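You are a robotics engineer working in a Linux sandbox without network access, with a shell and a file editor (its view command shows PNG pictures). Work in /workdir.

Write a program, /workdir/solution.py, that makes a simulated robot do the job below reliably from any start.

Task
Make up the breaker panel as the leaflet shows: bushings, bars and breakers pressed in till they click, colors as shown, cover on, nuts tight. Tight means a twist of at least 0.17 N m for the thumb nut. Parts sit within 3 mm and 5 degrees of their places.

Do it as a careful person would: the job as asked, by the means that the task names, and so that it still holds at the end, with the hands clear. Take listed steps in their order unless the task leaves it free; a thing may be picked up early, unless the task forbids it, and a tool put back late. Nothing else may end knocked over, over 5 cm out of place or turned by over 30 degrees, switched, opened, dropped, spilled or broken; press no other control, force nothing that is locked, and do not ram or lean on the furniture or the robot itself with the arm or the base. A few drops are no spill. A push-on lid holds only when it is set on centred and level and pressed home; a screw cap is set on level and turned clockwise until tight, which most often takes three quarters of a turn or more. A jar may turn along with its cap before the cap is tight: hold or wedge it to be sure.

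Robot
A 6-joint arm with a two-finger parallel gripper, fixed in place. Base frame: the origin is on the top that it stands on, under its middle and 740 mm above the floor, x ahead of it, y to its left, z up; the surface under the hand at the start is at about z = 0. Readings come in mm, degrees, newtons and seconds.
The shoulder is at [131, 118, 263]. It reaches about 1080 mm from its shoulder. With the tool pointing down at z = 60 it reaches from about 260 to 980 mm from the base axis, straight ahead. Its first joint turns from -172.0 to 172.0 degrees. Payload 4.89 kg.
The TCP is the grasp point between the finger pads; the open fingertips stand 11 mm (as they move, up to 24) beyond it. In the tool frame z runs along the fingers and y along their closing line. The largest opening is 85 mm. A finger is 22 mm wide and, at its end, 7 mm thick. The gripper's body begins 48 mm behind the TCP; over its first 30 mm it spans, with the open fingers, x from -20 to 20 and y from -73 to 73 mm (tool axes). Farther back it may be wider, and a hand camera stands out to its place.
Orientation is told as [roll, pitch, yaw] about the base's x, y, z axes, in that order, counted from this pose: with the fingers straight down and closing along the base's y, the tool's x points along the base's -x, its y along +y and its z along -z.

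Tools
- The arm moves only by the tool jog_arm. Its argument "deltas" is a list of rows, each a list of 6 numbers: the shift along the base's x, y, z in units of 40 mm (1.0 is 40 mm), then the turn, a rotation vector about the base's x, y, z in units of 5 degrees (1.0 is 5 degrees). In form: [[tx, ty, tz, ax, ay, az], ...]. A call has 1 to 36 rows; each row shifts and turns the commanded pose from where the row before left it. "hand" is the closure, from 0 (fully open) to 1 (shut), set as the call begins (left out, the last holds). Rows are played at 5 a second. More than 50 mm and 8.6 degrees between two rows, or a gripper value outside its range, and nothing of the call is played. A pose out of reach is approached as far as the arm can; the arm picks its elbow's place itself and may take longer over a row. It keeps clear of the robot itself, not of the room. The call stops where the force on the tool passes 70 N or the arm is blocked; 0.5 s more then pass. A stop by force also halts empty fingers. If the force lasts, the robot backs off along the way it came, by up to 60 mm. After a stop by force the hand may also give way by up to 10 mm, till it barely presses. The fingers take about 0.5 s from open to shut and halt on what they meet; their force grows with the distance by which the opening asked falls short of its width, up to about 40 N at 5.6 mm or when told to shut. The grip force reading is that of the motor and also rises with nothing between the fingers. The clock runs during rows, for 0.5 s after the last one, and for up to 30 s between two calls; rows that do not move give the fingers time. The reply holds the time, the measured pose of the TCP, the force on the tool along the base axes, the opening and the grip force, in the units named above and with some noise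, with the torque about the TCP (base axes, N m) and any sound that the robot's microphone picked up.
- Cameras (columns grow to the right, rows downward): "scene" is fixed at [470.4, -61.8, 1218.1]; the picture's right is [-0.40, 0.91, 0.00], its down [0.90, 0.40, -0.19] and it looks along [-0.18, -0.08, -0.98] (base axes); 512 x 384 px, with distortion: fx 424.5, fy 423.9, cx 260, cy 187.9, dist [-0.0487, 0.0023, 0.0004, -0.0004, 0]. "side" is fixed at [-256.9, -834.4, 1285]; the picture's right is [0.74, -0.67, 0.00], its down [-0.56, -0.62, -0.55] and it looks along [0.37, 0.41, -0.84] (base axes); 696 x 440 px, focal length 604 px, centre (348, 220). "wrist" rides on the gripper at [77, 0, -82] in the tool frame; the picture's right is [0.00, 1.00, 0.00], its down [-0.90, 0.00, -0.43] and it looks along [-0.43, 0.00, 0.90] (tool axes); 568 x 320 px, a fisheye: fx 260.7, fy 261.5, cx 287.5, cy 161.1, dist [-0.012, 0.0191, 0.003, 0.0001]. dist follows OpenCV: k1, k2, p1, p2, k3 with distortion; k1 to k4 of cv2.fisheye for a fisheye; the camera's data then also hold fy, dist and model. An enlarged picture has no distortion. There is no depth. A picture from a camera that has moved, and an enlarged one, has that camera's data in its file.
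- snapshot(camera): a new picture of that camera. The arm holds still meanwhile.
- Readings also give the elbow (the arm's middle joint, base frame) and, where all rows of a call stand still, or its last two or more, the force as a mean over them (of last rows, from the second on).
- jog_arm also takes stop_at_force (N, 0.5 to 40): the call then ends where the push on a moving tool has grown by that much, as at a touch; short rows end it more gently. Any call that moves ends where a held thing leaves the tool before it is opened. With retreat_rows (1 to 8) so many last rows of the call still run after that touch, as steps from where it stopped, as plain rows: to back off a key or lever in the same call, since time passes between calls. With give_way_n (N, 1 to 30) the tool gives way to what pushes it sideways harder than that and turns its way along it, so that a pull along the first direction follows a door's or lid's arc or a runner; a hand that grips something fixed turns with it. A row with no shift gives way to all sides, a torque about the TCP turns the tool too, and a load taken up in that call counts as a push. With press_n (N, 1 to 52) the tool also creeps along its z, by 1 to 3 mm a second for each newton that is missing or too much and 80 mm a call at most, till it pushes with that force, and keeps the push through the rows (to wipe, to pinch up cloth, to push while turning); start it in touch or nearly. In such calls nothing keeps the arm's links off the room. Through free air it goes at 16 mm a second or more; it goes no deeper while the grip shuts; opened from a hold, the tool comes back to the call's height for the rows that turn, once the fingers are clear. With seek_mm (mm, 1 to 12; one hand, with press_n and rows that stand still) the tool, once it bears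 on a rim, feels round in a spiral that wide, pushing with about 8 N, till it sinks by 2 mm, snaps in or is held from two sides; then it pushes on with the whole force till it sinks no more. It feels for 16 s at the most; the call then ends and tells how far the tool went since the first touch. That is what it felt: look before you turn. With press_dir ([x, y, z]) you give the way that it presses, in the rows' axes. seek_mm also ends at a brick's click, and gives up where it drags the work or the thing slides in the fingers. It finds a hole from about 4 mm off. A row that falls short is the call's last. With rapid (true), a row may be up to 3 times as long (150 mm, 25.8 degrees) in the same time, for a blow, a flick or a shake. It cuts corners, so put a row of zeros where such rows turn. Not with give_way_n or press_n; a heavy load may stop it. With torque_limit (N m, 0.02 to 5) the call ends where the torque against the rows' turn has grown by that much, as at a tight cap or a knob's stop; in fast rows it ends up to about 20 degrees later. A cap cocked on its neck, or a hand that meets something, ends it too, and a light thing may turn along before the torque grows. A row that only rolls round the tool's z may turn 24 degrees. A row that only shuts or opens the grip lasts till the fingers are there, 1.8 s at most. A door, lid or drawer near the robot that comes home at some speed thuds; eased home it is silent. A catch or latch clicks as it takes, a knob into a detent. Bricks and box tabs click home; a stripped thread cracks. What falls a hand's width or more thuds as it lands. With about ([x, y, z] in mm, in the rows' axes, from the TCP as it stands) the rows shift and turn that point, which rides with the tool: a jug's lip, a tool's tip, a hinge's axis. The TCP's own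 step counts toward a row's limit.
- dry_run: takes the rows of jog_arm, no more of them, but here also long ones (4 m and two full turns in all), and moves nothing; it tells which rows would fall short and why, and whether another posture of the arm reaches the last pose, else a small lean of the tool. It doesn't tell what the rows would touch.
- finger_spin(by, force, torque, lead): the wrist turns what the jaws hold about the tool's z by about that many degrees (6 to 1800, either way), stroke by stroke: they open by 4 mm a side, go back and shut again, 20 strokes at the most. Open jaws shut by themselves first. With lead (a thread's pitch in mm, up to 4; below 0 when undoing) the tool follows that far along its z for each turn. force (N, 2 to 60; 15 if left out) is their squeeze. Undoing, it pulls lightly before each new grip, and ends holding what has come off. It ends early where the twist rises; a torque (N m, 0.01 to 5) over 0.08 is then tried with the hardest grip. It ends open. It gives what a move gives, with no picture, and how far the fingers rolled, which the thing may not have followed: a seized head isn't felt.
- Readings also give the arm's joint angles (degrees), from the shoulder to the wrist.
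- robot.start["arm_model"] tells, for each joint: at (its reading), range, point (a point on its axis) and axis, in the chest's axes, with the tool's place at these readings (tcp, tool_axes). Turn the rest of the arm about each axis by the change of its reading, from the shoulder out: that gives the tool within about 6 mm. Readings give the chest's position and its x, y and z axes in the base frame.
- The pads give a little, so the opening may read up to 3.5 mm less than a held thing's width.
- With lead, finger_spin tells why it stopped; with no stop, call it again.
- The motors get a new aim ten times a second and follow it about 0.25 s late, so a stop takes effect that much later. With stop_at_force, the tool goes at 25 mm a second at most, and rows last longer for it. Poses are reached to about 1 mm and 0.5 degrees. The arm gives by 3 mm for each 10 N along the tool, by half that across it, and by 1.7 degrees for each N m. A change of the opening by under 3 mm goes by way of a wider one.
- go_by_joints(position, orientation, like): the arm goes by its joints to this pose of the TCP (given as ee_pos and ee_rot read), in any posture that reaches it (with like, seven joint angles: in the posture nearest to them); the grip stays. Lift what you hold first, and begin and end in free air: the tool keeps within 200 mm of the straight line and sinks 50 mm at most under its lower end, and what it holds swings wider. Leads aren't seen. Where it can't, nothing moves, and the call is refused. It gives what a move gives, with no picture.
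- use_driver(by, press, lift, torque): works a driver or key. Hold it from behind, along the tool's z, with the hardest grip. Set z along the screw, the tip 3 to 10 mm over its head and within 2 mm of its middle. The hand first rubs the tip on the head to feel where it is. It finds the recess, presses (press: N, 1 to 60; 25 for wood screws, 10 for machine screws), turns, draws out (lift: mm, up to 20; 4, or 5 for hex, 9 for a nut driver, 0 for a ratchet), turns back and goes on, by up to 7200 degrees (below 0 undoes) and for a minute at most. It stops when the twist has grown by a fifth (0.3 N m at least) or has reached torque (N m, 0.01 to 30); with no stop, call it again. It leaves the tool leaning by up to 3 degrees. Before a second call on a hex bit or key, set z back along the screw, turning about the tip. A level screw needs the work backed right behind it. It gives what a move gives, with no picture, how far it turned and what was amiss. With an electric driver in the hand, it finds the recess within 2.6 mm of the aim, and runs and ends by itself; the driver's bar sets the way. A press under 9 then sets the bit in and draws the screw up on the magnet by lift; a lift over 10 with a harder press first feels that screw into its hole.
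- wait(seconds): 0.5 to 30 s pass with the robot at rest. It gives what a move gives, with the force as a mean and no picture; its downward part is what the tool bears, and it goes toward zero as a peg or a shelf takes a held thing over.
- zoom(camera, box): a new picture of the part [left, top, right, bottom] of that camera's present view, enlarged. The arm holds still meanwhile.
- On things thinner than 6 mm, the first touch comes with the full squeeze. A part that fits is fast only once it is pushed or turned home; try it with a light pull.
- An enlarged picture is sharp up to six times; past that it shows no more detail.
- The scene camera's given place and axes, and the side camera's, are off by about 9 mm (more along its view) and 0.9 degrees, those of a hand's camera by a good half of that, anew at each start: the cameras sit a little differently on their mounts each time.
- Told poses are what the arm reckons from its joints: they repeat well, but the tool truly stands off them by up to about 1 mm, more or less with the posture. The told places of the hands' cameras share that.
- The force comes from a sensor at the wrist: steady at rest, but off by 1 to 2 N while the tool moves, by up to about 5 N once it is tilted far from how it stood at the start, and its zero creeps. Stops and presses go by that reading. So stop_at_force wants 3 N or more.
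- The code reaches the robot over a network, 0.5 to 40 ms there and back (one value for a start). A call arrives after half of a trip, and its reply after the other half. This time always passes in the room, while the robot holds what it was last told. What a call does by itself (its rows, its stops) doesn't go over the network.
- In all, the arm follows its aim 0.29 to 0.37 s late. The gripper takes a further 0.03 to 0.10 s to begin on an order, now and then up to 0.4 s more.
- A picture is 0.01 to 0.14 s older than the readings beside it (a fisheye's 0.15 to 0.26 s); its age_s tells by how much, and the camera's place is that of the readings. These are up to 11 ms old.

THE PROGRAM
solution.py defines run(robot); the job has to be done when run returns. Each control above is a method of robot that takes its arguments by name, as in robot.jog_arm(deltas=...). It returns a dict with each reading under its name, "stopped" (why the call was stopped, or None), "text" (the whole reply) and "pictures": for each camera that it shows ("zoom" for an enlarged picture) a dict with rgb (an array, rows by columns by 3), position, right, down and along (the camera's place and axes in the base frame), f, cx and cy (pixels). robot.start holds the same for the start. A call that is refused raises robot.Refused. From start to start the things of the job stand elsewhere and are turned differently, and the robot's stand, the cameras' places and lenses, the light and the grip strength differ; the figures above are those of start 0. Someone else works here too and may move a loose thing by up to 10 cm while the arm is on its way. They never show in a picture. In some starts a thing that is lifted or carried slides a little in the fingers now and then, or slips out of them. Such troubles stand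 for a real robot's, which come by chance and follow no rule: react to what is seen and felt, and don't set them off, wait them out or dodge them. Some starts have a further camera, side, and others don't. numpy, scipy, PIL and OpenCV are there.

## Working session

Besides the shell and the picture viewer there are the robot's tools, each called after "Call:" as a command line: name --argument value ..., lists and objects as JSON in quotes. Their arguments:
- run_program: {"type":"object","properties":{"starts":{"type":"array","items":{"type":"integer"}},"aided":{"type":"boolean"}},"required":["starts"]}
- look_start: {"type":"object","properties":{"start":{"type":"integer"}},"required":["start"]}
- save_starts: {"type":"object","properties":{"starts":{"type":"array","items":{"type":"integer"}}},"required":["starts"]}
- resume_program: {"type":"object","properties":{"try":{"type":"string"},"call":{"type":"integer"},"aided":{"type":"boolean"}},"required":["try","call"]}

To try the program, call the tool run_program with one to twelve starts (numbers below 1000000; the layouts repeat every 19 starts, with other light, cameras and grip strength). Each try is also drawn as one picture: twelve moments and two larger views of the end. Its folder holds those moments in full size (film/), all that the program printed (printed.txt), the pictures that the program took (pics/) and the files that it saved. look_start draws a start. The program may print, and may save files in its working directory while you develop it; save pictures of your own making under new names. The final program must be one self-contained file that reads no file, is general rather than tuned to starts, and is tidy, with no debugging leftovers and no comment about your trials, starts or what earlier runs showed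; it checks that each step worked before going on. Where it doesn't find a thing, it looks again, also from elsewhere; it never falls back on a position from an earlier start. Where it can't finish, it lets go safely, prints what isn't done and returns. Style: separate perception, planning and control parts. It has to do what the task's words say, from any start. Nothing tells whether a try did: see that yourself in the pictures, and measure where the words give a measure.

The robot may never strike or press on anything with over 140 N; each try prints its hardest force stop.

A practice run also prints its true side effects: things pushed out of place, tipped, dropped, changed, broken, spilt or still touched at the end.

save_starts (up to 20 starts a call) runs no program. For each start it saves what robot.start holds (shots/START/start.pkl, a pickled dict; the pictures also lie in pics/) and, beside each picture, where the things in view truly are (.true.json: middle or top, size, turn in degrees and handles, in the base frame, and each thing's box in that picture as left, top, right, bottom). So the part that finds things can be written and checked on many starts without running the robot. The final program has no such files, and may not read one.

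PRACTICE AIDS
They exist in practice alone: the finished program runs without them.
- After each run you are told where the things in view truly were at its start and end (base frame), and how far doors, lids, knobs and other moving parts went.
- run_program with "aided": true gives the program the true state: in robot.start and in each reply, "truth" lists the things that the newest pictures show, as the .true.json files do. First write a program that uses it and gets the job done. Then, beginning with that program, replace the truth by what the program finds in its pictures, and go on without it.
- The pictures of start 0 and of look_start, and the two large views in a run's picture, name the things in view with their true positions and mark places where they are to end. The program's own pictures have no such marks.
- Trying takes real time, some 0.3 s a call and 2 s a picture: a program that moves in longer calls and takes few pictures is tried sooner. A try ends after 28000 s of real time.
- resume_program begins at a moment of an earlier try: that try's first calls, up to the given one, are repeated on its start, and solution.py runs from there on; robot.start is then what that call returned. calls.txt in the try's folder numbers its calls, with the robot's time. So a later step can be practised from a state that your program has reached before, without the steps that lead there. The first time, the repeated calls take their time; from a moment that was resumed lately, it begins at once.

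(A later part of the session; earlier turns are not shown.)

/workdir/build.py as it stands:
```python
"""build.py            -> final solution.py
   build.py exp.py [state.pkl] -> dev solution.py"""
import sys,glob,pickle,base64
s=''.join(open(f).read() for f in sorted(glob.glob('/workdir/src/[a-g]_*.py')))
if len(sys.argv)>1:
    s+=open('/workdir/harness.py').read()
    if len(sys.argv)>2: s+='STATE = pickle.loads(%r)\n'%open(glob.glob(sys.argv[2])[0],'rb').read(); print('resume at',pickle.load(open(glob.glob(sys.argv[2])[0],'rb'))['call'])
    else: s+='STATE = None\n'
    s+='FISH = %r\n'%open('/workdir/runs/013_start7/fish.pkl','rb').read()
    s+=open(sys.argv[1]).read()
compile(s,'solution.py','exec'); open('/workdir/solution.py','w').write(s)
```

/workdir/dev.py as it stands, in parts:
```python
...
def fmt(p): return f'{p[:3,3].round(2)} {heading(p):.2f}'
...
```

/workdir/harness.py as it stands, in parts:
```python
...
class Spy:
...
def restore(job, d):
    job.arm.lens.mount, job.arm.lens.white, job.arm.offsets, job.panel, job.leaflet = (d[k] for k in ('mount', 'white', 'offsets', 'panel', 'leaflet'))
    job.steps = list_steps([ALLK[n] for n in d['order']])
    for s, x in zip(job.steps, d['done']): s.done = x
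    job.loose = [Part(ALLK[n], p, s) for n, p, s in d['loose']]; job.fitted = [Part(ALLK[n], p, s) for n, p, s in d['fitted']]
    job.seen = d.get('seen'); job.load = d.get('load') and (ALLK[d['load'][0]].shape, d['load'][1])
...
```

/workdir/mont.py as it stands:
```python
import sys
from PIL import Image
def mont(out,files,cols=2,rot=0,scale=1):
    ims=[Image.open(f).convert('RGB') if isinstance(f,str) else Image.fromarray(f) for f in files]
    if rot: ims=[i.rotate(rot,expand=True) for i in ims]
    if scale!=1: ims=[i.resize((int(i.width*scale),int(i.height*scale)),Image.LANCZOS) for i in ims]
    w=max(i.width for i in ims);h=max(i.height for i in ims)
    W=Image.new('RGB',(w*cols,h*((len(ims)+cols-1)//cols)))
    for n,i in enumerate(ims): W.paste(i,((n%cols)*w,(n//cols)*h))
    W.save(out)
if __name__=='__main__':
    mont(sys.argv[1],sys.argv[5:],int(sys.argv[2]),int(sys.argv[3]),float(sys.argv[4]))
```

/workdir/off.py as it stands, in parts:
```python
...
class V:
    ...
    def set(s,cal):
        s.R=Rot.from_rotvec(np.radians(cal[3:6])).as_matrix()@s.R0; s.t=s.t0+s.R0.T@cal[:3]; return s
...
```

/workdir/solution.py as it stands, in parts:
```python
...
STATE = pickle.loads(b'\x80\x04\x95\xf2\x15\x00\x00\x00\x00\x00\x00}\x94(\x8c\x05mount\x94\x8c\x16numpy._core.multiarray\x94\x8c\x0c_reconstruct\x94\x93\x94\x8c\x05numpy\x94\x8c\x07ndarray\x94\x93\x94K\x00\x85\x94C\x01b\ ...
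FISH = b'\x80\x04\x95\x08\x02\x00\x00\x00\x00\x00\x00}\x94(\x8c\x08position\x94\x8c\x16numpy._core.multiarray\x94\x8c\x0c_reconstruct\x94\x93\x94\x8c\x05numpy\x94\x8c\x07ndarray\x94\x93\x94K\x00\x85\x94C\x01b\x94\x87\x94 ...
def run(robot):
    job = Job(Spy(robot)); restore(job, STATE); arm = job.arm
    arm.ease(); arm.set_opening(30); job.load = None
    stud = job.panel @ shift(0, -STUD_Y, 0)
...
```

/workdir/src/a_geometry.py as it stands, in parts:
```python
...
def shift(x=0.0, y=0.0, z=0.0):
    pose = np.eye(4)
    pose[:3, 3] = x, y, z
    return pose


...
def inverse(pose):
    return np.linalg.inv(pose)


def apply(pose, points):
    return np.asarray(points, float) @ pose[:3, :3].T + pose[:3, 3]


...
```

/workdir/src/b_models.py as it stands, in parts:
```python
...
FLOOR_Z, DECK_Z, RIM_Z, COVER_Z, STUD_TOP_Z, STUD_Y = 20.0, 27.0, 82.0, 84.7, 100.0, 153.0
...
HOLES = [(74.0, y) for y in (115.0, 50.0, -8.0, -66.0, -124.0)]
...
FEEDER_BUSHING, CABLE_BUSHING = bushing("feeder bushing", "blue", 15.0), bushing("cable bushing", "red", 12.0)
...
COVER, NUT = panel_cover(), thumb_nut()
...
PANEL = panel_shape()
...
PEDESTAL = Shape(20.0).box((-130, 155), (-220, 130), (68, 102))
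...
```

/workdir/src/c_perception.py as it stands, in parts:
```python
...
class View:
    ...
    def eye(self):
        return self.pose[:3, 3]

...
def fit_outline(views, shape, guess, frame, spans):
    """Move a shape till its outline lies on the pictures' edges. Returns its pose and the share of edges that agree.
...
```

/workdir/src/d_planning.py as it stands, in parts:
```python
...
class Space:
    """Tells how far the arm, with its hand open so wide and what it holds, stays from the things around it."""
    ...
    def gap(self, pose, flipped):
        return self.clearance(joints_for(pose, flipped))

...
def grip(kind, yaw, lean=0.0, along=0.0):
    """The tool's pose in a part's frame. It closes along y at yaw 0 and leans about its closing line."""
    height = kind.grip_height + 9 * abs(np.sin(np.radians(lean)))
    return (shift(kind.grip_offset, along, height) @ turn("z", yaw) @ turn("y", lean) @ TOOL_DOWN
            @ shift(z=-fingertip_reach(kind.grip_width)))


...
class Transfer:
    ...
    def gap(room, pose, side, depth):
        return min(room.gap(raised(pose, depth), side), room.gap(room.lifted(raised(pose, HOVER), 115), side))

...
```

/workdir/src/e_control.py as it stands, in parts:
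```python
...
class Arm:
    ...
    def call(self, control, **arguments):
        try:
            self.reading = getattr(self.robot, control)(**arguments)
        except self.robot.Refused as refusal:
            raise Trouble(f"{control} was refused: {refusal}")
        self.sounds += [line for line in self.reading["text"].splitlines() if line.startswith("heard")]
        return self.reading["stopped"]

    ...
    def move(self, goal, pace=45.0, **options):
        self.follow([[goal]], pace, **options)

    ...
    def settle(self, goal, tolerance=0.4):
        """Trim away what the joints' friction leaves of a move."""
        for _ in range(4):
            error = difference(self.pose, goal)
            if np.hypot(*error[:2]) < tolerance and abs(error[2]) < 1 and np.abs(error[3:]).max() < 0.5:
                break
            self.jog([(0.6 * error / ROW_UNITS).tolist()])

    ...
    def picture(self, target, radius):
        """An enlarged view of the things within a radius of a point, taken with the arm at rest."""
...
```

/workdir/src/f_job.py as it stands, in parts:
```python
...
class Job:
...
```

View /workdir/start0/pics/000_scene.png

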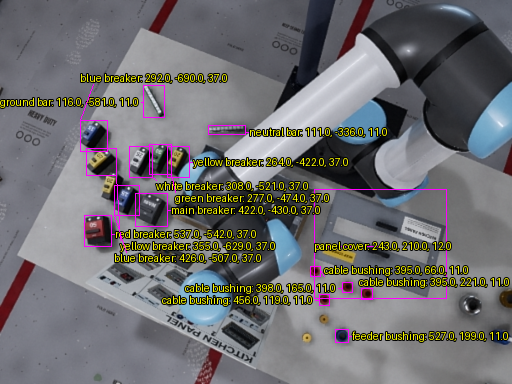

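```bash
cd /workdir; cat runs/019_start7/printed.txt | cut -c1-1200; grep -n "fin " runs/019_start7/log.txt | cut -c1-500; sed -n 1,200p runs/019_start7/log.txt | grep -n -A45 "SAVED overcover" | cut -c1-200 | head -70
cat > e7.py <<'E'
def run(robot):
    job = Job(Spy(robot)); restore(job, STATE); arm = job.arm; job.load = None
    stud = job.panel @ shift(0, -STUD_Y, 0)
    start = stud @ shift(z=93.5 - 6.5) @ grip(NUT, -90 + 24)
    def height():
        v = arm.picture(apply(stud, [0, 0, 97]), 28); g = stud @ shift(z=90)
        q, ag = fit_outline([v], NUT.shape, g, g, (0, 0, 6, 0, 0, 0)); return round((inverse(stud) @ q)[2, 3], 2), round(ag, 2)
    print(height())
    for tq in (0.2, 0.2, 0.25, 0.3, 0.4, 0.6):
        arm.move(start); arm.settle(start); t = arm.reading['time']
        arm.call('finger_spin', by=180, lead=1.0, torque=tq)
        print(tq, round(arm.reading['time'] - t), arm.reading['ee_rot'], arm.opening, [l for l in arm.reading['text'].split('\n') if not l.startswith(('joint', 'elbow', 'chest', 'ee_', 'time', 'force:', 'ft_', 'grip'))], [k for k in arm.reading], height())
E
python build.py e7.py 'runs/020*/state_snug.pkl'
```

```text
[  0.13  -0.54 105.18] tilt 0.2
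104.8:[1,0,0] 103.3:[0,-1,0] 102.8:[1,-1,-1] 101.4:[1,-1,0] 100.7:[1,-1,-1] 99.4:[1,-1,1] 99.0:[0,-1,0] 98.3:[0,1,2] 98.3:[0,4,4] 98.2:[0,4,7] 97.6:[0,5,9] 95.9:[0,5,9] 92.9:[0,4,2] 91.6:[1,4,2] 90.3:[1,4,1] 90.3:[0,4,1] 89.4:[0,4,2] 88.0:[1,4,1] 87.1:[1,4,1] 86.0:[1,4,1] 84.7:[1,4,2] 84.6:[0,5,5] 84.6:[0,6,8] 84.6:[-1,6,11] 84.6:[-1,8,14]
[ 0.08  0.6  84.56] tilt 0.0 13.2
0.5134583823608374 [ 0.62 -0.69  0.    0.    0.   -0.01]
[   0.06 -152.77  103.25] tilt 0.2
102.5:[0,0,0] 102.5:[-1,0,-1] 100.6:[0,0,0] 99.5:[0,1,0] 99.6:[0,1,0] 98.3:[0,1,0] 97.3:[0,1,0] 96.1:[0,1,0] 94.9:[0,1,0] 93.8:[0,0,0] 92.6:[0,0,0] 92.6:[-1,2,2] 92.6:[-1,3,5] 92.6:[-1,3,8]
[  -0.04 -153.07   92.55] tilt 0.2 22.4
time: 216.1 | ee_pos: [294.2, -342.6, 124.4] | ee_rot: [0.2, -2.4, -90.1] | force: [-0.1, -0.2, -0.4] | mean force: [-0.31, -0.19, -0.39] | ft_torque: [0.0, -0.04, -0.01] | grip_width: 34.4 | gripper_force: 0.1 | joint angles: [-74.2, 8.1, 0.0, 137.1, 147.5, 90.4, 15.8] | elbow: [83.0, -55.8, 684.1] | chest position: [0.3, -0.1, 263.1] | chest axes: [[1.0, 0.0, 0.0], [0.0, 1.0, 0.0], [0.0, 0.0, 1.0]] | fingers rolled: 360.0 | strokes: 4
[  -0.03 -153.81   91.35] tilt 0.3
time: 245.7 | ee_pos: [294.0, -342.4, 123.2] | ee_rot: [0.6, -2.4, -89.9] | force: [-0.7, 0.1, -0.6] | mean force: [-0.51, 0.8, -0.7] | ft_torque: [-0.03, -0.14, 0.01] | grip_width: 34.4 | gripper_force: 0.1 | joint angles: [-74.4, 8.1, 0.0, 137.4, 148.0, 90.1, 15.4] | elbow: [83.0, -55.8, 684.1] | chest position: [0.3, -0.1, 263.1] | chest axes: [[1.0, 0.0, 0.0], [0.0, 1.0, 0.0], [0.0, 0.0, 1.0]] | fingers rolled: 360.0 | strokes: 4
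[  -0.02 -153.62   90.13] tilt 0.7
time: 275.4 | ee_pos: [294.0, -342.2, 122.1] | ee_rot: [0.9, -2.7, -89.5] | force: [0.4, 0.5, 0.2] | mean force: [0.14, 0.49, 0.09] | ft_torque: [-0.09, 0.0, 0.0] | grip_width: 34.4 | gripper_force: 0.0 | joint angles: [-74.6, 8.2, 0.0, 137.7, 148.8, 89.9, 14.9] | elbow: [83.2, -57.0, 684.1] | chest position: [0.3, -0.1, 263.1] | chest axes: [[1.0, 0.0, 0.0], [0.0, 1.0, 0.0], [0.0, 0.0, 1.0]] | fingers rolled: 360.0 | strokes: 4
[   0.15 -153.57   89.06] tilt 1.1
95:132 fin _run_code<_run_module_as_main {by: 360, lead: 1.0, torque: 0.25} t216 [294.2, -342.6, 124.4] [0.2, -2.4, -90.1] F [-0.31, -0.19, -0.39] M [0.0, -0.04, -0.01] w 34.4 fingers rolled: 360.0 | strokes: 4
98:135 fin _run_code<_run_module_as_main {by: 360, lead: 1.0, torque: 0.25} t246 [294.0, -342.4, 123.2] [0.6, -2.4, -89.9] F [-0.51, 0.8, -0.7] M [-0.03, -0.14, 0.01] w 34.4 fingers rolled: 360.0 | strokes: 4
101:138 fin _run_code<_run_module_as_main {by: 360, lead: 1.0, torque: 0.25} t275 [294.0, -342.2, 122.1] [0.9, -2.7, -89.5] F [0.14, 0.49, 0.09] M [-0.09, 0.0, 0.0] w 34.4 fingers rolled: 360.0 | strokes: 4
15:SAVED overcover at call 58 real 29
16-59 jog move<lower {deltas: 2} t89 [334.5, -191.0, 137.2] [-0.5, -1.1, -89.6] F [0.1, 0.4, -4.5] M [-0.1, -0.15, 0.02] w 12.8 
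17-60 jog touch<lower {deltas: 1, stop_at_force: 7} t90 [334.6, -192.1, 136.5] [-0.2, -0.5, -89.6] F [-0.3, 1.4, -5.3] M [-0.21, -0.23, -0.01] w 12.8 
18-61 jog settle<lower {deltas: 1} t91 [334.5, -190.8, 137.2] [-0.2, -0.5, -89.6] F [0.0, 0.6, -4.7] M [-0.1, -0.17, -0.01] w 12.8 
19-62 jog settle<lower {deltas: 1} t92 [334.7, -190.6, 136.9] [-0.5, -1.0, -89.1] F [-0.1, 0.0, -4.6] M [-0.01, -0.2, -0.01] w 12.8 
20-63 jog settle<lower {deltas: 1} t93 [334.6, -191.8, 136.5] [-0.2, -1.0, -89.6] F [-0.5, 1.2, -4.8] M [-0.21, -0.25, 0.01] w 12.8 
21-64 jog settle<lower {deltas: 1} t94 [334.6, -191.8, 136.5] [-0.2, -1.0, -89.6] F [-0.6, 0.9, -5.2] M [-0.14, -0.27, 0.0] w 12.8 
22-65 wai profile<_run_code<_run_module_as_main {seconds: 0.5} t95 [334.6, -191.7, 136.5] [-0.2, -1.0, -89.6] F [-0.39, 0.98, -4.84] M [-0.18, -0.19, 0.0] w 12.8 
23-66 jog profile<_run_code {deltas: 3} t96 [334.7, -191.7, 136.1] [-0.2, -1.0, -89.6] F [0.25, 1.06, -5.17] M [-0.22, -0.11, 0.01] w 12.8 
24-67 jog profile<_run_code {deltas: 3} t97 [334.6, -191.5, 134.6] [-0.2, -1.0, -89.6] F [-0.06, 0.23, -5.13] M [0.0, -0.24, 0.0] w 12.8 
25-68 jog profile<_run_code {deltas: 3} t99 [334.0, -191.5, 134.1] [-0.2, -1.0, -89.6] F [0.17, 0.38, -5.58] M [-0.05, -0.14, 0.0] w 12.8 
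26-69 jog profile<_run_code {deltas: 3} t100 [334.1, -191.4, 132.7] [-0.2, -1.0, -89.6] F [0.4, 0.08, -5.0] M [-0.04, -0.11, 0.03] w 12.8 
27-70 jog profile<_run_code {deltas: 3} t101 [334.2, -191.3, 132.0] [-0.2, -1.0, -89.6] F [0.46, 0.24, -5.38] M [-0.05, -0.1, 0.03] w 12.8 
28-71 jog profile<_run_code {deltas: 3} t103 [334.5, -191.6, 130.7] [-0.2, -0.9, -89.6] F [0.14, 0.43, -4.3] M [0.12, -0.14, 0.02] w 12.8 
29-72 jog profile<_run_code {deltas: 3} t104 [334.5, -191.3, 130.2] [-0.3, -0.8, -89.6] F [-0.06, 0.01, -4.98] M [-0.08, -0.23, -0.01] w 12.8 
30-73 jog profile<_run_code {deltas: 3} t105 [334.3, -190.9, 129.5] [-0.4, -0.9, -89.6] F [0.03, 2.02, -2.77] M [-0.08, -0.09, -0.02] w 12.8 
31-74 jog profile<_run_code {deltas: 3} t106 [334.3, -190.9, 129.4] [-0.5, -0.9, -89.6] F [-0.1, 4.52, -0.83] M [-0.02, -0.08, -0.02] w 12.8 
32-75 jog profile<_run_code {deltas: 3} t108 [334.4, -190.9, 129.2] [-0.7, -0.9, -89.6] F [-0.83, 5.41, 2.1] M [-0.08, -0.01, -0.03] w 12.8 
33-76 jog profile<_run_code {deltas: 3} t109 [334.8, -190.7, 128.5] [-0.8, -0.9, -89.6] F [-0.68, 6.02, 4.01] M [-0.03, 0.11, -0.06] w 12.8 
34-77 jog profile<_run_code {deltas: 3} t110 [335.2, -190.6, 127.0] [-0.5, -1.0, -89.7] F [-0.49, 5.56, 3.91] M [-0.05, -0.32, -0.06] w 13.2 
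35-78 jog profile<_run_code {deltas: 3} t112 [334.6, -191.0, 124.1] [-0.3, -0.8, -89.8] F [-0.13, 4.62, -3.23] M [-0.05, -0.13, -0.13] w 13.2 
36-79 jog profile<_run_code {deltas: 3} t113 [334.8, -190.8, 122.8] [-0.3, -0.8, -89.9] F [0.13, 4.9, -3.24] M [-0.02, -0.15, -0.15] w 13.2 
37-80 jog profile<_run_code {deltas: 3} t114 [334.6, -190.9, 121.5] [-0.3, -0.8, -89.9] F [0.24, 5.21, -3.68] M [0.01, -0.1, -0.17] w 13.2 
38-81 jog profile<_run_code {deltas: 3} t116 [334.6, -190.9, 121.5] [-0.3, -0.7, -89.9] F [0.01, 5.25, -3.78] M [0.02, -0.12, -0.17] w 13.2 
39-82 jog profile<_run_code {deltas: 3} t117 [334.5, -190.9, 120.6] [-0.3, -0.8, -89.9] F [-0.09, 5.42, -3.26] M [0.01, -0.14, -0.2] w 13.2 
40-83 jog profile<_run_code {deltas: 3} t118 [334.6, -190.8, 119.2] [-0.3, -0.8, -89.9] F [0.22, 5.35, -3.69] M [0.02, -0.09, -0.19] w 13.2 
41-84 jog profile<_run_code {deltas: 3} t120 [334.6, -190.8, 118.3] [-0.3, -0.8, -89.9] F [0.31, 5.02, -3.39] M [0.05, -0.08, -0.18] w 13.2 
42-85 jog profile<_run_code {deltas: 3} t121 [334.5, -190.9, 117.2] [-0.3, -0.8, -89.9] F [0.51, 5.14, -3.72] M [0.0, -0.1, -0.17] w 13.2 
43-86 jog profile<_run_code {deltas: 3} t122 [334.5, -190.9, 116.0] [-0.2, -0.7, -89.9] F [0.28, 4.83, -2.99] M [0.18, -0.11, -0.16] w 13.2 
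44-87 jog profile<_run_code {deltas: 3} t124 [334.6, -190.9, 115.8] [-0.3, -0.7, -89.9] F [-0.28, 5.93, 0.14] M [0.04, -0.15, -0.29] w 13.2 
45-88 jog profile<_run_code {deltas: 3} t125 [334.6, -190.9, 115.8] [-0.3, -0.8, -89.9] F [-0.88, 6.83, 3.45] M [0.08, -0.12, -0.14] w 13.2 
46-89 jog profile<_run_code {deltas: 3} t126 [334.6, -190.9, 115.8] [-0.3, -0.8, -89.9] F [-1.58, 7.42, 6.47] M [-0.35, -0.01, -0.24] w 13.2 
47-90 jog profile<_run_code {deltas: 3} t128 [334.6, -190.9, 115.8] [-0.3, -0.8, -89.8] F [-1.49, 8.83, 9.46] M [-0.1, -0.05, -0.2] w 13.2 
48-91 jog ease<let_go {deltas: 1} t128 [334.6, -191.0, 115.8] [-0.2, -0.7, -89.8] F [-0.2, 6.8, 1.1] M [-0.15, -0.02, -0.22] w 13.2 
49-92 jog set_opening<let_go {deltas: 2, hand: 0.8} t130 [334.5, -190.9, 115.8] [-0.2, -0.7, -89.9] F [0.0, 0.97, -0.97] M [-0.17, -0.07, 0.01] w 16.8 
50-93 jog touch<let_go {deltas: 5, stop_at_force: 12} t132 [334.4, -191.9, 127.7] [-0.2, -0.7, -89.4] F [0.6, 1.1, -0.6] M [-0.18, 0.04, 0.0] w 16.8 
51-94 jog travel<look {deltas: 15, hand: 0.01} t136 [289.2, -189.1, 311.6] [-0.2, 15.3, -0.1] F [0.5, 0.5, -1.1] M [-0.09, 0.12, 0.03] w 84.8 
52-95 wai picture<look<_run_code {seconds: 0.5} t137 [289.3, -189.1, 311.5] [-0.2, 15.3, -0.1] F [0.31, 0.28, -0.64] M [-0.05, 0.06, 0.02] w 84.8 
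53-96 zoom picture<look<_run_code<_run_module_as_main [151, 24, 423, 297]
54-SAVED covered at call 96 real 87
55-97 jog travel<pick {deltas: 15, hand: 0.53} t141 [547.9, 147.2, 122.5] [0.1, 0.0, -14.5] F [0.1, 0.7, 0.2] M [-0.12, -0.03, 0.02] w 40.4 
56-98 wai picture<inspect<inspect<pick {seconds: 0.5} t142 [547.8, 147.1, 122.5] [0.0, 0.0, -14.5] F [-0.16, 0.65, -0.17] M [-0.11, -0.1, 0.01] w 40.4 
57-99 zoom picture<inspect<inspect<pick [237, 92, 338, 194]
58-   INSPECT thumb nut True 0.88 [547.86 147.59   1.51] [0. 0. 0.] [-0.79  0.13  0.  ]
59-100 jog move<lower<pick {deltas: 2} t144 [547.0, 147.1, 122.7] [0.1, 0.0, -15.4] F [-0.2, 0.1, -0.3] M [-0.03, -0.04, 0.02] w 40.4 
60-101 jog touch<lower<pick {deltas: 24, stop_at_force: 7} t149 [547.0, 147.6, 32.3] [0.0, 0.0, -14.9] F [1.2, 0.3, -0.2] M [-0.05, 0.16, 0.02] w 40.4 
resume at 210
```

Call:
resume_program --try "020_start7" --call 210

```text
start 7: the program ran to its end; ended at 530 s after 35 calls; force stops 0; side effects: none; picture: runs/021_start7/film.png
truly, at the start (base frame, mm): panel cover middle [289.0, 208.0, 12.0], turned -93.0 degrees; feeder bushing middle [499.0, 255.0, 11.0], turned -101.0 degrees; cable bushing middle [439.0, 225.0, 11.0], turned -116.0 degrees; cable bushing middle [497.0, 86.0, 11.0], turned -74.0 degrees; cable bushing middle [468.0, 137.0, 11.0], turned -79.0 degrees; cable bushing middle [441.0, 71.0, 11.0], turned -113.0 degrees; neutral bar middle [117.0, -351.0, 11.0], turned -58.0 degrees; ground bar middle [106.0, -592.0, 11.0], turned -78.0 degrees; main breaker middle [412.0, -433.0, 37.0], turned -70.0 degrees; red breaker middle [387.0, -660.0, 37.0], turned -95.0 degrees; yellow breaker middle [269.0, -412.0, 37.0], turned -104.0 degrees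; blue breaker middle [262.0, -664.0, 37.0], turned -91.0 degrees; white breaker middle [269.0, -536.0, 37.0], turned -90.0 degrees; yellow breaker middle [294.0, -595.0, 37.0], turned -99.0 degrees; green breaker middle [303.0, -475.0, 37.0], turned -75.0 degrees; blue breaker middle [411.0, -508.0, 37.0], turned -89.0 degrees
truly, at the end (base frame, mm): panel cover middle [300.0, -191.0, 97.0], turned -90.0 degrees; feeder bushing middle [499.0, 255.0, 11.0], turned -101.0 degrees; cable bushing middle [439.0, 225.0, 11.0], turned -116.0 degrees; cable bushing middle [497.0, 86.0, 11.0], turned -74.0 degrees; cable bushing middle [468.0, 137.0, 11.0], turned -79.0 degrees; cable bushing middle [441.0, 71.0, 11.0], turned -113.0 degrees; neutral bar middle [117.0, -351.0, 11.0], turned -58.0 degrees; ground bar middle [106.0, -592.0, 11.0], turned -78.0 degrees; main breaker middle [412.0, -433.0, 37.0], turned -70.0 degrees; red breaker middle [387.0, -660.0, 37.0], turned -95.0 degrees; yellow breaker middle [269.0, -412.0, 37.0], turned -104.0 degrees; blue breaker middle [262.0, -664.0, 37.0], turned -91.0 degrees; white breaker middle [269.0, -536.0, 37.0], turned -90.0 degrees; yellow breaker middle [294.0, -595.0, 37.0], turned -99.0 degrees; green breaker middle [303.0, -475.0, 37.0], turned -75.0 degrees; blue breaker middle [411.0, -508.0, 37.0], turned -89.0 degrees
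(np.float64(87.44), 0.97)
0.2 12 [0.1, -0.1, -81.3] 34.4 ['mean force: [0.03, 0.45, -0.5]', 'fingers rolled: 0.0', 'strokes: 2', 'stopped: the twist at the wrist rose to the torque asked for'] ['stopped', 'text', 'time', 'ee_pos', 'ee_rot', 'force', 'mean force', 'ft_torque', 'grip_width', 'gripper_force', 'joint angles', 'elbow', 'chest position', 'chest axes', 'fingers rolled', 'strokes', 'pictures'] (np.float64(87.31), 0.94)
0.2 12 [0.3, 0.1, -85.4] 34.4 ['mean force: [-0.27, 0.26, -0.75]', 'fingers rolled: 7.0', 'strokes: 2', 'stopped: the twist at the wrist rose to the torque asked for'] ['stopped', 'text', 'time', 'ee_pos', 'ee_rot', 'force', 'mean force', 'ft_torque', 'grip_width', 'gripper_force', 'joint angles', 'elbow', 'chest position', 'chest axes', 'fingers rolled', 'strokes', 'pictures'] (np.float64(87.19), 0.96)
0.25 12 [0.2, 0.0, -66.9] 34.8 ['mean force: [-0.45, -0.18, -0.43]', 'fingers rolled: 0.0', 'strokes: 2', 'stopped: the twist at the wrist rose to the torque asked for'] ['stopped', 'text', 'time', 'ee_pos', 'ee_rot', 'force', 'mean force', 'ft_torque', 'grip_width', 'gripper_force', 'joint angles', 'elbow', 'chest position', 'chest axes', 'fingers rolled', 'strokes', 'pictures'] (np.float64(86.88), 0.98)
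0.3 13 [0.1, 0.0, -92.9] 34.4 ['mean force: [-0.28, -0.14, -0.74]', 'fingers rolled: 19.0', 'strokes: 2', 'stopped: the twist at the wrist rose to the torque asked for'] ['stopped', 'text', 'time', 'ee_pos', 'ee_rot', 'force', 'mean force', 'ft_torque', 'grip_width', 'gripper_force', 'joint angles', 'elbow', 'chest position', 'chest axes', 'fingers rolled', 'strokes', 'pictures'] (np.float64(87.27), 0.99)
0.4 19 [0.1, -0.1, -65.3] 34.4 ['mean force: [-0.05, -0.53, 0.01]', 'fingers rolled: 180.0', 'strokes: 3'] ['stopped', 'text', 'time', 'ee_pos', 'ee_rot', 'force', 'mean force', 'ft_torque', 'grip_width', 'gripper_force', 'joint angles', 'elbow', 'chest position', 'chest axes', 'fingers rolled', 'strokes', 'pictures'] (np.float64(87.18), 0.98)
0.6 19 [-0.1, 0.2, -65.1] 34.4 ['mean force: [0.24, -0.62, -0.54]', 'fingers rolled: 180.0', 'strokes: 3'] ['stopped', 'text', 'time', 'ee_pos', 'ee_rot', 'force', 'mean force', 'ft_torque', 'grip_width', 'gripper_force', 'joint angles', 'elbow', 'chest position', 'chest axes', 'fingers rolled', 'strokes', 'pictures'] (np.float64(87.24), 0.98)
```

```bash
cd /workdir; for d in runs/009* runs/011*; do echo $d; ls -la --time-style=full-iso $d | awk '{print $7,$9}' | sort | sed -n '2p;$p'; grep -h -i "real" $d/printed.txt $d/log.txt 2>/dev/null | tail -2; done; grep -h "left the tool" -B3 runs/01[4-8]*/log.txt | cut -c1-220; ls runs/018_start7 | head -30; cat runs/018_start7/calls.txt | tail -3
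```

```text
runs/009_start11
00:00:00.000000000 calls.txt
12:26:37.664426288 ..
runs/009_start13
00:00:00.000000000 calls.txt
12:26:37.664426288 ..
runs/009_start2
00:00:00.000000000 calls.txt
12:26:37.664426288 ..
runs/009_start7
00:00:00.000000000 calls.txt
12:26:37.664426288 ..
runs/011_start13
00:00:00.000000000 calls.txt
12:26:37.664426288 ..
runs/011_start7
00:00:00.000000000 calls.txt
12:26:37.664426288 ..
119 jog profile<_run_code {deltas: 3} t181 [228.6, -118.1, 68.1] [4.8, -0.4, 90.0] F [-0.91, -0.36, 2.06] M [-0.16, -0.07, -0.01] w 8.8 
120 jog profile<_run_code {deltas: 3} t183 [228.8, -118.1, 67.0] [4.8, -0.4, 90.0] F [-1.01, 0.55, 0.15] M [-0.19, -0.1, 0.02] w 8.8 
121 jog profile<_run_code {deltas: 3} t184 [228.5, -118.1, 66.3] [4.8, -0.4, 90.0] F [-0.79, 0.38, 0.61] M [-0.12, -0.06, 0.01] w 8.8 
122 jog profile<_run_code {deltas: 3} t186 [228.8, -118.7, 67.0] [4.8, -0.3, 90.0] F [0.72, -0.29, 4.98] M [-0.12, -0.03, 0.02] w 0.0 heard: snap | stopped in row 3: the held thing left the tool; the commanded pose is no
--
118 jog settle<lower<pick<attempt {deltas: 1} t243 [485.1, 86.4, 39.8] [0.1, -25.2, 0.2] F [-0.6, 0.0, -0.4] M [-0.05, -0.19, -0.01] w 42.0 
119 jog settle<lower<pick<attempt {deltas: 1} t244 [484.9, 86.3, 40.6] [-0.4, -24.8, 0.0] F [-1.3, 1.6, -0.7] M [-0.27, -0.3, -0.12] w 42.4 
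120 jog set_opening<pick<attempt {deltas: 2, hand: 1.0} t246 [484.9, 86.3, 40.5] [-0.3, -24.9, 0.0] F [-1.1, 0.96, -1.11] M [-0.09, -0.28, -0.05] w 23.2 
121 jog travel<bring<attempt {deltas: 24} t250 [481.7, -91.5, 163.9] [-0.2, -24.6, -18.1] F [-0.6, 0.4, -0.9] M [-0.08, -0.22, 0.01] w 0.0 stopped in row 15: the held thing left the tool; the commanded pose is now the me
--
178 jog settle<lower<pick<attempt {deltas: 1} t377 [411.3, -432.6, 78.0] [0.3, -0.2, -70.0] F [0.3, 0.5, -0.6] M [-0.08, 0.0, -0.01] w 62.4 
179 jog settle<lower<pick<attempt {deltas: 1} t378 [411.4, -432.5, 78.0] [-0.2, -0.1, -70.0] F [-0.2, 1.0, -0.9] M [-0.16, -0.08, -0.01] w 62.4 
180 jog set_opening<pick<attempt {deltas: 2, hand: 1.0} t379 [411.4, -432.4, 78.2] [-0.1, -0.1, -70.0] F [-0.6, 0.87, 1.8] M [-0.02, -0.05, -0.02] w 44.8 
181 jog travel<travel<bring {deltas: 16} t382 [397.6, -358.9, 213.6] [0.2, -0.3, -66.4] F [-0.4, 0.1, -0.4] M [-0.09, -0.08, 0.01] w 0.0 stopped in row 11: the held thing left the tool; the commanded pose is now the meas
TROUBLE the arm fell short by 183 mm (stopped in row 11: the held thing left the tool; the commanded pose is now the measured one)
--
296 wai picture<look_in_hand<pick<attempt {seconds: 0.5} t576 [293.6, -594.2, 77.9] [-0.1, 0.1, -98.7] F [-0.26, -0.61, -0.37] M [-0.01, -0.04, 0.0] w 44.8 
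297 zoom picture<look_in_hand<pick<attempt [188, 94, 386, 293]
   IN HAND yellow breaker [-0.98  0.21  1.69  0.   -0.25 -0.15]
298 jog travel<bring<attempt {deltas: 22} t579 [311.7, -420.9, 228.2] [0.3, -0.3, -94.1] F [0.1, -0.6, -0.5] M [0.06, 0.0, 0.01] w 0.0 heard: thud | stopped in row 15: the held thing left the tool; the commanded pose is 
TROUBLE the arm fell short by 186 mm (stopped in row 15: the held thing left the tool; the commanded pose is now the measured one)
calls.txt
film
film.png
fish.pkl
log.txt
pics
printed.txt
solution.py
state_s10.pkl
state_s11.pkl
state_s12.pkl
state_s13.pkl
state_s14.pkl
state_s15.pkl
state_s7.pkl
state_s8.pkl
state_s9.pkl
z0176.pkl
z0184.pkl
z0187.pkl
z0198.pkl
z0207.pkl
z0210.pkl
z0224.pkl
z0229.pkl
z0232.pkl
z0245.pkl
z0250.pkl
z0253.pkl
z0264.pkl
358 684.0 s jog_arm
359 685.3 s jog_arm
360 687.2 s jog_arm
```

```bash
cd /workdir; cat t3.py; echo ----; cat t2.py | head -50; echo ---; cat t.py | head -60; ls shots | head -30; cat shots/7/pics/*scene.true.json | head -c 1500; cat off.py
```

```text
from dev import *
for s in (2,7,11,13):
    run=f'009_start{s}'
    for n in [f'cal{i}' for i in range(6)]+['sv1','hv_main_breaker']:
        v=view(run,n,Lens(),300); p=L(run,n)
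        print(s,n,difference(toolpose(p['last'])@CAMERA_IN_TOOL,v.told),p['age_s'])
----
from dev import *
run='019_start7'; ims=[]
ns=[int(f[-8:-4]) for f in sorted(glob.glob(f'runs/{run}/z*.pkl'))]; d=state(run,'overcover'); d2=state(run,'overnut'); P=d['panel']
for i,n in enumerate(ns):
    if i in (1,2):
        H=d['load'][1]; v,T=zview(run,n,d,apply(H,[40,0,11])); q=find_in_hand(v,COVER,T,H); ims.append(draw(v,[(COVER.shape,T@q)]))
    elif i==0: v,T=zview(run,n,d,[0,0,115]); ims.append(draw(v,[(COVER.shape,refit(v,COVER,[p for k,p,s in state('013_start7','ready')['loose'] if k=='cover'][0]).pose)]))
    elif i==3: v,T=zview(run,n,d,dist=330); p=refit(v,COVER,P@shift(z=84.7)); print(p.score); ims.append(draw(v,[(COVER.shape,p.pose)]))
    elif i==4: v,T=zview(run,n,d,[0,0,115]); ims.append(draw(v,[]))
    else:
        H=d2['load'][1]; v,T=zview(run,n,d,apply(H,[0,0,7]))
        g=T@H if i<8 else P@shift(0,-153,91)
        q,ag=fit_outline([v],NUT.shape,g,g,(3,.9,3,.9,5,0) if i<7 else (0,0,6,0,0,0)); print(n,round(ag,2),fmt(inverse(P)@q),tilt(q)); ims.append(draw(v,[(NUT.shape,q)]))
mont('v/a.png',ims,4,0,0.7)
---
from dev import *
W=[COVER,*BREAKERS.values(),BREAKERS['yellow'],BREAKERS['yellow'],BREAKERS['blue'],NEUTRAL_BAR,GROUND_BAR,FEEDER_BUSHING,*[CABLE_BUSHING]*4,NUT,NUT]
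for run,names,d in [(f'011_start{s}',[f'z{n:04d}' for n in range(4,26,3)],520) for s in (7,13)]+[(f'009_start{s}',[f'sv{i}' for i in range(6)],560) for s in (2,11)]:
    s=run.split('start')[1]; m,w,P,l=pickle.load(open(f'runs/009_start{s}/calib.pkl','rb')); lens=Lens(m,w)
    vs=[view(run,n,lens,d) for n in names]
    lens.balance(vs)
    _,l=find_leaflet(vs,P[2,3],P[:3,3],600)
    for v in vs: v.screen(PANEL_BLOCK,P); v.screen(LEAFLET,l)
    tr=pickle.load(open(f'runs/009_start{s}/truth.pkl','rb')); t=time.time()
    parts=find_parts(vs,W,shift(z=P[2,3]),(330,-200),600); out=[]
    for p in parts:
        e=min([(np.hypot(*(p.middle[:2]-x['centre'][:2])),x['name'],wrap(2*(heading(p.pose)-x['yaw']-90))/2) for x in tr])
        out.append(f'{p.kind.name[:8]} {p.score:.2f} '+(f'{e[0]:.1f}'+(f'/{e[2]:.0f}' if p.kind.period else '')+('' if p.kind.name in e[1] else '!!'+e[1]) if e[0]<30 else f'@{p.middle[:2].round()}'))
    print(run,len(parts),f'{time.time()-t:.1f}s',' | '.join(out))
K={k.name:k for k in W}; K['panel cover']=COVER
for s in (2,7,11,13):
    run=f'009_start{s}'; m,w,P,l=pickle.load(open(f'runs/009_start{s}/calib.pkl','rb')); lens=Lens(m,w)
    tr=pickle.load(open(f'runs/009_start{s}/truth.pkl','rb')); out=[]
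    for f in sorted(glob.glob(f'runs/{run}/hv_*.pkl')):
        n=f.split('/')[-1][:-4]; k=K[n[3:].replace('_',' ')]
        v=view(run,n,lens,200); ax=v.pose[:3,2]; foot=v.eye-ax*(v.eye[2]-20)/ax[2]; d=np.linalg.norm(foot-v.eye); v=view(run,n,lens,d)
        if d>300: continue
        for p in find_parts([v],[k],shift(z=P[2,3]),foot,40) or [None]:
            if p is None: out.append(k.name+' NONE'); continue
            e=min([(np.hypot(*(p.middle[:2]-x['centre'][:2])),x['name'],wrap(2*(heading(p.pose)-x['yaw']-90))/2) for x in tr])
            out.append(f'{p.kind.name[:8]} {p.score:.2f} {e[0]:.1f}'+(f'/{e[2]:.1f}' if p.kind.period else ''))
    print(s,' | '.join(out))
0
1
10
11
12
13
14
15
16
17
18
2
3
4
5
6
7
8
9
{"time_s": 0.0, "things": [{"name": "panel cover", "centre": [289.0, 208.0, 12.0], "size": [334.0, 214.0, 23.0], "yaw": -93.0, "tilt": 0, "foot_top_z": [0.0, 23.0], "box": [348, 162, 453, 234]}, {"name": "feeder bushing", "centre": [499.0, 255.0, 11.0], "size": [34.0, 34.0, 22.0], "yaw": -101.0, "tilt": 0, "foot_top_z": [0.0, 22.0], "box": [407, 259, 419, 271]}, {"name": "cable bushing", "centre": [439.0, 225.0, 11.0], "size": [28.0, 28.0, 22.0], "yaw": -116.0, "tilt": 0, "foot_top_z": [0.0, 22.0], "box": [399, 241, 409, 250]}, {"name": "cable bushing", "centre": [497.0, 86.0, 11.0], "size": [28.0, 28.0, 22.0], "yaw": -74.0, "tilt": 0, "foot_top_z": [0.0, 22.0], "box": [354, 260, 363, 269]}, {"name": "cable bushing", "centre": [468.0, 137.0, 11.0], "size": [28.0, 28.0, 22.0], "yaw": -79.0, "tilt": 0, "foot_top_z": [0.0, 22.0], "box": [371, 250, 381, 260]}, {"name": "cable bushing", "centre": [441.0, 71.0, 11.0], "size": [28.0, 28.0, 22.0], "yaw": -113.0, "tilt": 0, "foot_top_z": [0.0, 22.0], "box": [350, 242, 359, 251]}, {"name": "neutral bar", "centre": [117.0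, -351.0, 11.0], "size": [110.0, 16.0, 22.0], "yaw": -58.0, "tilt": 0, "foot_top_z": [0.0, 22.0], "box": [200, 128, 233, 151]}, {"name": "ground bar", "centre": [106.0, -592.0, 11.0], "size": [110.0, 16.0, 22.0], "yaw": -78.0, "tilt": 0, "foot_top_z": [0.0, 22.0], "box": [118, 129, 155, 142]}, {"name": "main breaker", "centre": [412.0, -433.0, 37.0], "size": [50.0, 76.0, 74.0], "yaw": -70.0, "tilt": 0, "foot_top_z": [0.import pickle, numpy as np, cv2, glob
from mont import mont
def L(run,name):
    f=glob.glob(f'/workdir/runs/{run}*/{name}.pkl')[0]
    d=pickle.load(open(f,'rb')); p=list(d['pictures'].values())[0]; p['last']=d.get('last'); return p
from scipy.spatial.transform import Rotation as Rot
from scipy.optimize import least_squares
class V:
    def __init__(s,p,cal=np.zeros(6)):
        s.p=p; s.rgb=p['rgb']; s.f,s.cx,s.cy=p['f'],p['cx'],p['cy']
        R=np.array([p['right'],p['down'],p['along']]); u,_,vt=np.linalg.svd(R); s.R0=u@vt; s.t0=np.array(p['position'],float); s.set(cal)
    def set(s,cal):
        s.R=Rot.from_rotvec(np.radians(cal[3:6])).as_matrix()@s.R0; s.t=s.t0+s.R0.T@cal[:3]; return s
    def proj(s,P):
        q=(np.asarray(P,float)-s.t)@s.R.T
        return q[...,:2]/q[...,2:]*s.f+[s.cx-.5,s.cy-.5]
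    def ray(s,uv):
        uv=np.asarray(uv,float); d=np.concatenate([(uv-[s.cx-.5,s.cy-.5])/s.f,np.ones(uv.shape[:-1]+(1,))],-1)@s.R
        return d/np.linalg.norm(d,axis=-1,keepdims=True)
    def onz(s,uv,z):
        d=s.ray(uv); return s.t+d*((z-s.t[2])/d[...,2:])
    def ortho(s,c,half,z,res=4,yaw=0):
        """picture as seen from the robot: up=+x, left=+y"""
        n0,n1=int(2*half[0]*res),int(2*half[1]*res)
        a=half[0]-(np.arange(n0)+.5)/res; b=half[1]-(np.arange(n1)+.5)/res
        A,B=np.meshgrid(a,b,indexing='ij'); cs,sn=np.cos(np.radians(yaw)),np.sin(np.radians(yaw))
        P=np.stack([c[0]+cs*A-sn*B,c[1]+sn*A+cs*B,np.full(A.shape,z*1.)],-1)
        uv=s.proj(P).astype('f4'); return cv2.remap(s.rgb,uv[...,0],uv[...,1],cv2.INTER_CUBIC)
def tri(views,uvs):
    A=np.zeros((3,3));b=np.zeros(3)
    for v,u in zip(views,uvs):
        d=v.ray(u);M=np.eye(3)-np.outer(d,d);A+=M;b+=M@v.t
    P=np.linalg.solve(A,b); return P,[float(np.linalg.norm(v.proj(P)-u).round(1)) for v,u in zip(views,uvs)]
def grid(o,c,half,res,step=10):
    o=o.copy()
    for x in np.arange(np.ceil((c[0]-half[0])/step)*step,c[0]+half[0],step):
        i=int(round((c[0]+half[0]-x)*res-.5)); o[i:i+1]=o[i:i+1]*.6+np.array([0,100,0]); cv2.putText(o,f'{x:.0f}',(0,i),0,.4,(255,255,0),1)
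    for y in np.arange(np.ceil((c[1]-half[1])/step)*step,c[1]+half[1],step):
        j=int(round((c[1]+half[1]-y)*res-.5)); o[:,j:j+1]=o[:,j:j+1]*.6+np.array([0,100,0]); cv2.putText(o,f'{y:.0f}',(j,10),0,.4,(255,255,0),1)
    return o
def sweep(vs,c,half,zs,res=3):
    out=[]
    for z in zs:
        G=[]
        for v in vs:
            g=cv2.cvtColor(v.ortho(c,half,z,res),cv2.COLOR_RGB2GRAY).astype('f4'); g=np.log(g+10); g=cv2.GaussianBlur(g,(0,0),1)-cv2.GaussianBlur(g,(0,0),3); G.append(g.ravel()/np.linalg.norm(g))
        G=np.array(G); out.append((np.linalg.norm(G.sum(0))**2-len(G))/(len(G)*(len(G)-1)))
    out=np.array(out); return float(zs[out.argmax()]),round(float(out.max()),2)
```

```bash
cd /workdir; cat > t4.py <<'E'
from dev import *
for s in (2,7,11,13):
    m,w,P,l=pickle.load(open(f'runs/009_start{s}/calib.pkl','rb')); print(s,fmt(P),fmt(l))
import json
for s in range(19):
    t=json.load(open(glob.glob(f'shots/{s}/pics/*scene.true.json')[0]))['things']; st=pickle.load(open(f'shots/{s}/start.pkl','rb'))
    print(s,st['ee_pos'],list(st['pictures']),len(t),[(x['name'],x['centre']) for x in t if 'cover' in x['name']], sorted(set(x['name'] for x in t if not any(k in x['name'] for k in ('breaker','bushing','bar','cover')))))
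P=pickle.load(open(f'runs/009_start7/calib.pkl','rb'))[2]
sp=Space([(PEDESTAL,np.eye(4)),(PANEL,P)],30)
for name,kind,pl in (('left nut',NUT,shift(0,153,92.6)),('hole1',FEEDER_BUSHING,shift(*HOLES[0],13)),('hole5',CABLE_BUSHING,shift(*HOLES[4],13))):
  sp=Space([(PEDESTAL,np.eye(4)),(PANEL,P)],kind.grip_width+7)
  for fl in (False,True):
    print(name,fl)
    for lean in (-30,-20,-10,0,10,20,30):
        print('%4d'%lean,' '.join('%3d'%sp.gap(P@pl@grip(kind,yaw,lean),fl) for yaw in range(-180,180,15)))
E
python t4.py
```

```text
2 [ 293.03 -190.88    1.07] 0.00 [ 486.22 -283.82    1.73] -3.25
7 [ 295.36 -189.83    0.26] 0.00 [ 491.74 -197.44   -0.9 ] 4.41
11 [ 294.82 -189.4     2.11] 0.00 [ 494.47 -225.13    1.78] 2.23
13 [ 294.73 -189.63    1.03] 0.00 [ 468.49 -291.94    1.41] -2.15
0 [530.4, -125.3, 323.4] ['scene', 'wrist', 'side'] 16 [('panel cover', [243.0, 210.0, 12.0])] []
1 [394.0, -212.2, 318.7] ['scene', 'wrist', 'side'] 16 [('panel cover', [271.0, 233.0, 12.0])] []
2 [325.5, -294.2, 382.8] ['scene', 'wrist', 'side'] 16 [('panel cover', [271.0, 182.0, 12.0])] []
3 [619.0, -154.7, 359.3] ['scene', 'wrist', 'side'] 16 [('panel cover', [269.0, 209.0, 12.0])] []
4 [246.0, -526.7, 322.9] ['scene', 'wrist', 'side'] 16 [('panel cover', [277.0, 226.0, 12.0])] []
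5 [432.7, -74.9, 307.0] ['scene', 'wrist', 'side'] 16 [('panel cover', [288.0, 198.0, 12.0])] []
6 [291.8, -572.0, 286.5] ['scene', 'wrist', 'side'] 16 [('panel cover', [276.0, 226.0, 12.0])] []
7 [552.9, -137.2, 371.1] ['scene', 'wrist', 'side'] 16 [('panel cover', [289.0, 208.0, 12.0])] []
8 [492.7, -108.0, 309.6] ['scene', 'wrist', 'side'] 16 [('panel cover', [252.0, 229.0, 12.0])] []
9 [400.8, -365.4, 360.7] ['scene', 'wrist', 'side'] 16 [('panel cover', [263.0, 215.0, 12.0])] []
10 [519.0, -359.6, 341.2] ['scene', 'wrist', 'side'] 16 [('panel cover', [276.0, 202.0, 12.0])] []
11 [459.6, -292.5, 305.8] ['scene', 'wrist', 'side'] 16 [('panel cover', [248.0, 211.0, 12.0])] []
12 [416.1, -389.2, 344.5] ['scene', 'wrist', 'side'] 16 [('panel cover', [255.0, 195.0, 12.0])] []
13 [130.8, -459.2, 306.8] ['scene', 'wrist', 'side'] 16 [('panel cover', [266.0, 198.0, 12.0])] []
14 [562.0, 51.8, 379.0] ['scene', 'wrist', 'side'] 16 [('panel cover', [259.0, 227.0, 12.0])] []
15 [641.4, -23.6, 336.9] ['scene', 'wrist', 'side'] 16 [('panel cover', [278.0, 202.0, 12.0])] []
16 [532.2, -188.5, 388.0] ['scene', 'wrist', 'side'] 16 [('panel cover', [271.0, 215.0, 12.0])] []
17 [493.6, -248.5, 369.0] ['scene', 'wrist', 'side'] 16 [('panel cover', [299.0, 207.0, 12.0])] []
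18 [452.6, 54.3, 337.9] ['scene', 'wrist', 'side'] 16 [('panel cover', [249.0, 223.0, 12.0])] []
left nut False
 -30  11  11  11  11  11  11  -1  -1  -1  -1  -1  -1  -1  -1  -1  -1  -1  11  11  11  -1  -1  -1  11
 -20  11  11  10  10  10  -1  -1  -1  -1  -1  -1  -1  -1  -1  -1  -1  -1  -1  11  11  10  -1  -1  11
 -10  11  11  10  10  -1  -1  -1  -1  -1  -1  -1  -1  -1  -1  -1  -1  -1  -1  -1  11  10  -1  10  11
   0  -1  -1  -1  -1  -1  -1  -1  -1  -1  -1  -1  -1  -1  -1  -1  -1  -1  -1  -1  -1  -1  -1  -1  -1
  10  -1  -1  -1  -1  -1  -1  -1  11  10  10  10  11  11  11  10  10  -1  -1  -1  -1  -1  -1  -1  -1
  20  -1  -1  -1  -1  -1  -1  11  11  10  10  10  11  11  11  10  10  10  -1  -1  -1  -1  -1  -1  -1
  30  -1  -1  -1  -1  -1  11  11  11  11  11  11  11  11  11  11  11  11  11  -1  -1  -1  -1  -1  -1
left nut True
 -30  11  11  11  11  11  11  11  11  11  -1  -1  -1  -1  -1  -1  -1  11  11  11  11  11  11  11  11
 -20  11  11  10  10  10  11  11  11  10  -1  -1  -1  -1  -1  -1  -1  10  11  11  11  10  10  10  11
 -10  11  11  10  10  10  11  11  11  10  -1  10  11  11  11  10  10  10  11  11  11  10  10  10  11
   0  11  11  10  10  10  11  11  11  10  -1  10  11  11  11  10  10  10  11  11  11  10  10  10  11
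  10  11  11  10  10  10  11  11  11  10  -1  10  11  11  11  10  10  10  11  11  11  10  10  10  11
  20  -1  -1  -1  10  10  11  11  11  10  -1  -1  11  11  11  10  10  10  11  11  11  10  10  10  -1
  30  -1  -1  -1  -1  11  11  11  11  -1  -1  -1  11  11  11  11  11  11  11  11  11  11  -1  -1  -1
hole1 False
 -30   0   0   0   0   0   0   0  -1  -1  -1  -1  -1  -1  -1  -1  -1   0   0   0   0   0  -1  -1   0
 -20   0   0   0   0   0   0   0  -1  -1  -1  -1  -1  -1  -1  -1  -1   0   0   0   0   0  -1  -1   0
 -10   0   0   0   0   0   0   0   0  -1  -1  -1  -1  -1  -1  -1   0   0   0   0   0   0  -1  -1   0
   0   0   0   0   0   0   0   0   0   0   0   0   0   0   0   0   0   0   0   0   0   0  -1  -1   0
  10  -1  -1  -1   0   0   0   0   0   0   0   0   0   0   0   0   0   0   0   0   0  -1  -1  -1  -1
  20  -1  -1  -1  -1   0   0   0   0   0   0   0   0   0   0   0   0   0   0   0  -1  -1  -1  -1  -1
  30  -1  -1  -1  -1   0   0   0   0   0   0   0   0   0   0   0   0   0   0   0  -1  -1  -1  -1  -1
hole1 True
 -30   0   0   0   0   0   0   0   0   0   0   0   0   0   0   0   0   0   0   0   0   0   0   0   0
 -20   0   0   0   0   0   0   0   0   0  -1   0   0   0   0   0   0   0   0   0   0   0   0   0   0
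 -10   0   0   0   0   0   0   0   0   0  -1   0   0   0   0   0   0   0   0   0   0   0   0   0   0
   0   0   0   0   0   0   0   0   0   0  -1  -1   0   0   0   0   0   0   0   0   0   0   0   0   0
  10   0   0   0   0   0   0   0   0   0  -1  -1   0   0   0   0   0   0   0   0   0   0   0   0   0
  20   0   0   0   0   0   0   0   0   0  -1  -1   0   0   0   0   0   0   0   0   0   0   0   0   0
  30   0   0   0   0   0   0   0   0   0  -1  -1   0   0   0   0   0   0   0   0   0   0   0   0   0
hole5 False
 -30   0   0   0   0   0   0   0   0   0   0   0   0   0   0   0   0   0   0   0  -1  -1   0   0   0
 -20   0   0   0   0   0   0   0   0   0   0   0   0   0   0   0   0   0   0   0   0  -1   0   0   0
 -10   0   0   0   0   0   0   0   0   0   0   0   0   0   0   0   0   0   0   0   0  -1   0   0   0
   0   0   0   0   0   0   0   0   0   0   0   0   0   0   0   0   0   0   0   0   0  -1   0   0   0
  10   0   0   0   0   0   0   0   0   0   0   0   0   0   0   0   0   0   0   0   0  -1   0   0   0
  20   0   0   0   0   0   0   0   0   0   0   0   0   0   0   0   0   0   0   0   0  -1   0   0   0
  30   0   0   0   0   0   0   0   0   0   0   0   0   0   0   0   0   0   0   0   0  -1   0   0   0
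hole5 True
 -30  -1   0   0   0   0   0   0   0  -1   0   0   0   0   0   0   0   0  -1  -1  -1  -1  -1  -1  -1
 -20   0   0   0   0   0   0   0   0  -1   0   0   0   0   0   0   0   0   0   0   0  -1   0   0   0
 -10   0   0   0   0   0   0   0   0  -1   0   0   0   0   0   0   0   0   0   0   0   0   0   0   0
   0   0   0   0   0   0   0   0   0  -1   0   0   0   0   0   0   0   0   0   0   0   0   0   0   0
  10   0   0   0   0   0   0   0   0  -1   0   0   0   0   0   0   0   0   0   0   0   0   0   0   0
  20   0   0   0   0   0   0   0   0  -1   0   0   0   0   0   0   0   0   0   0   0   0   0   0   0
  30   0   0   0   0   0  -1  -1  -1  -1  -1  -1  -1  -1   0   0   0   0   0   0   0   0   0   0   0
```

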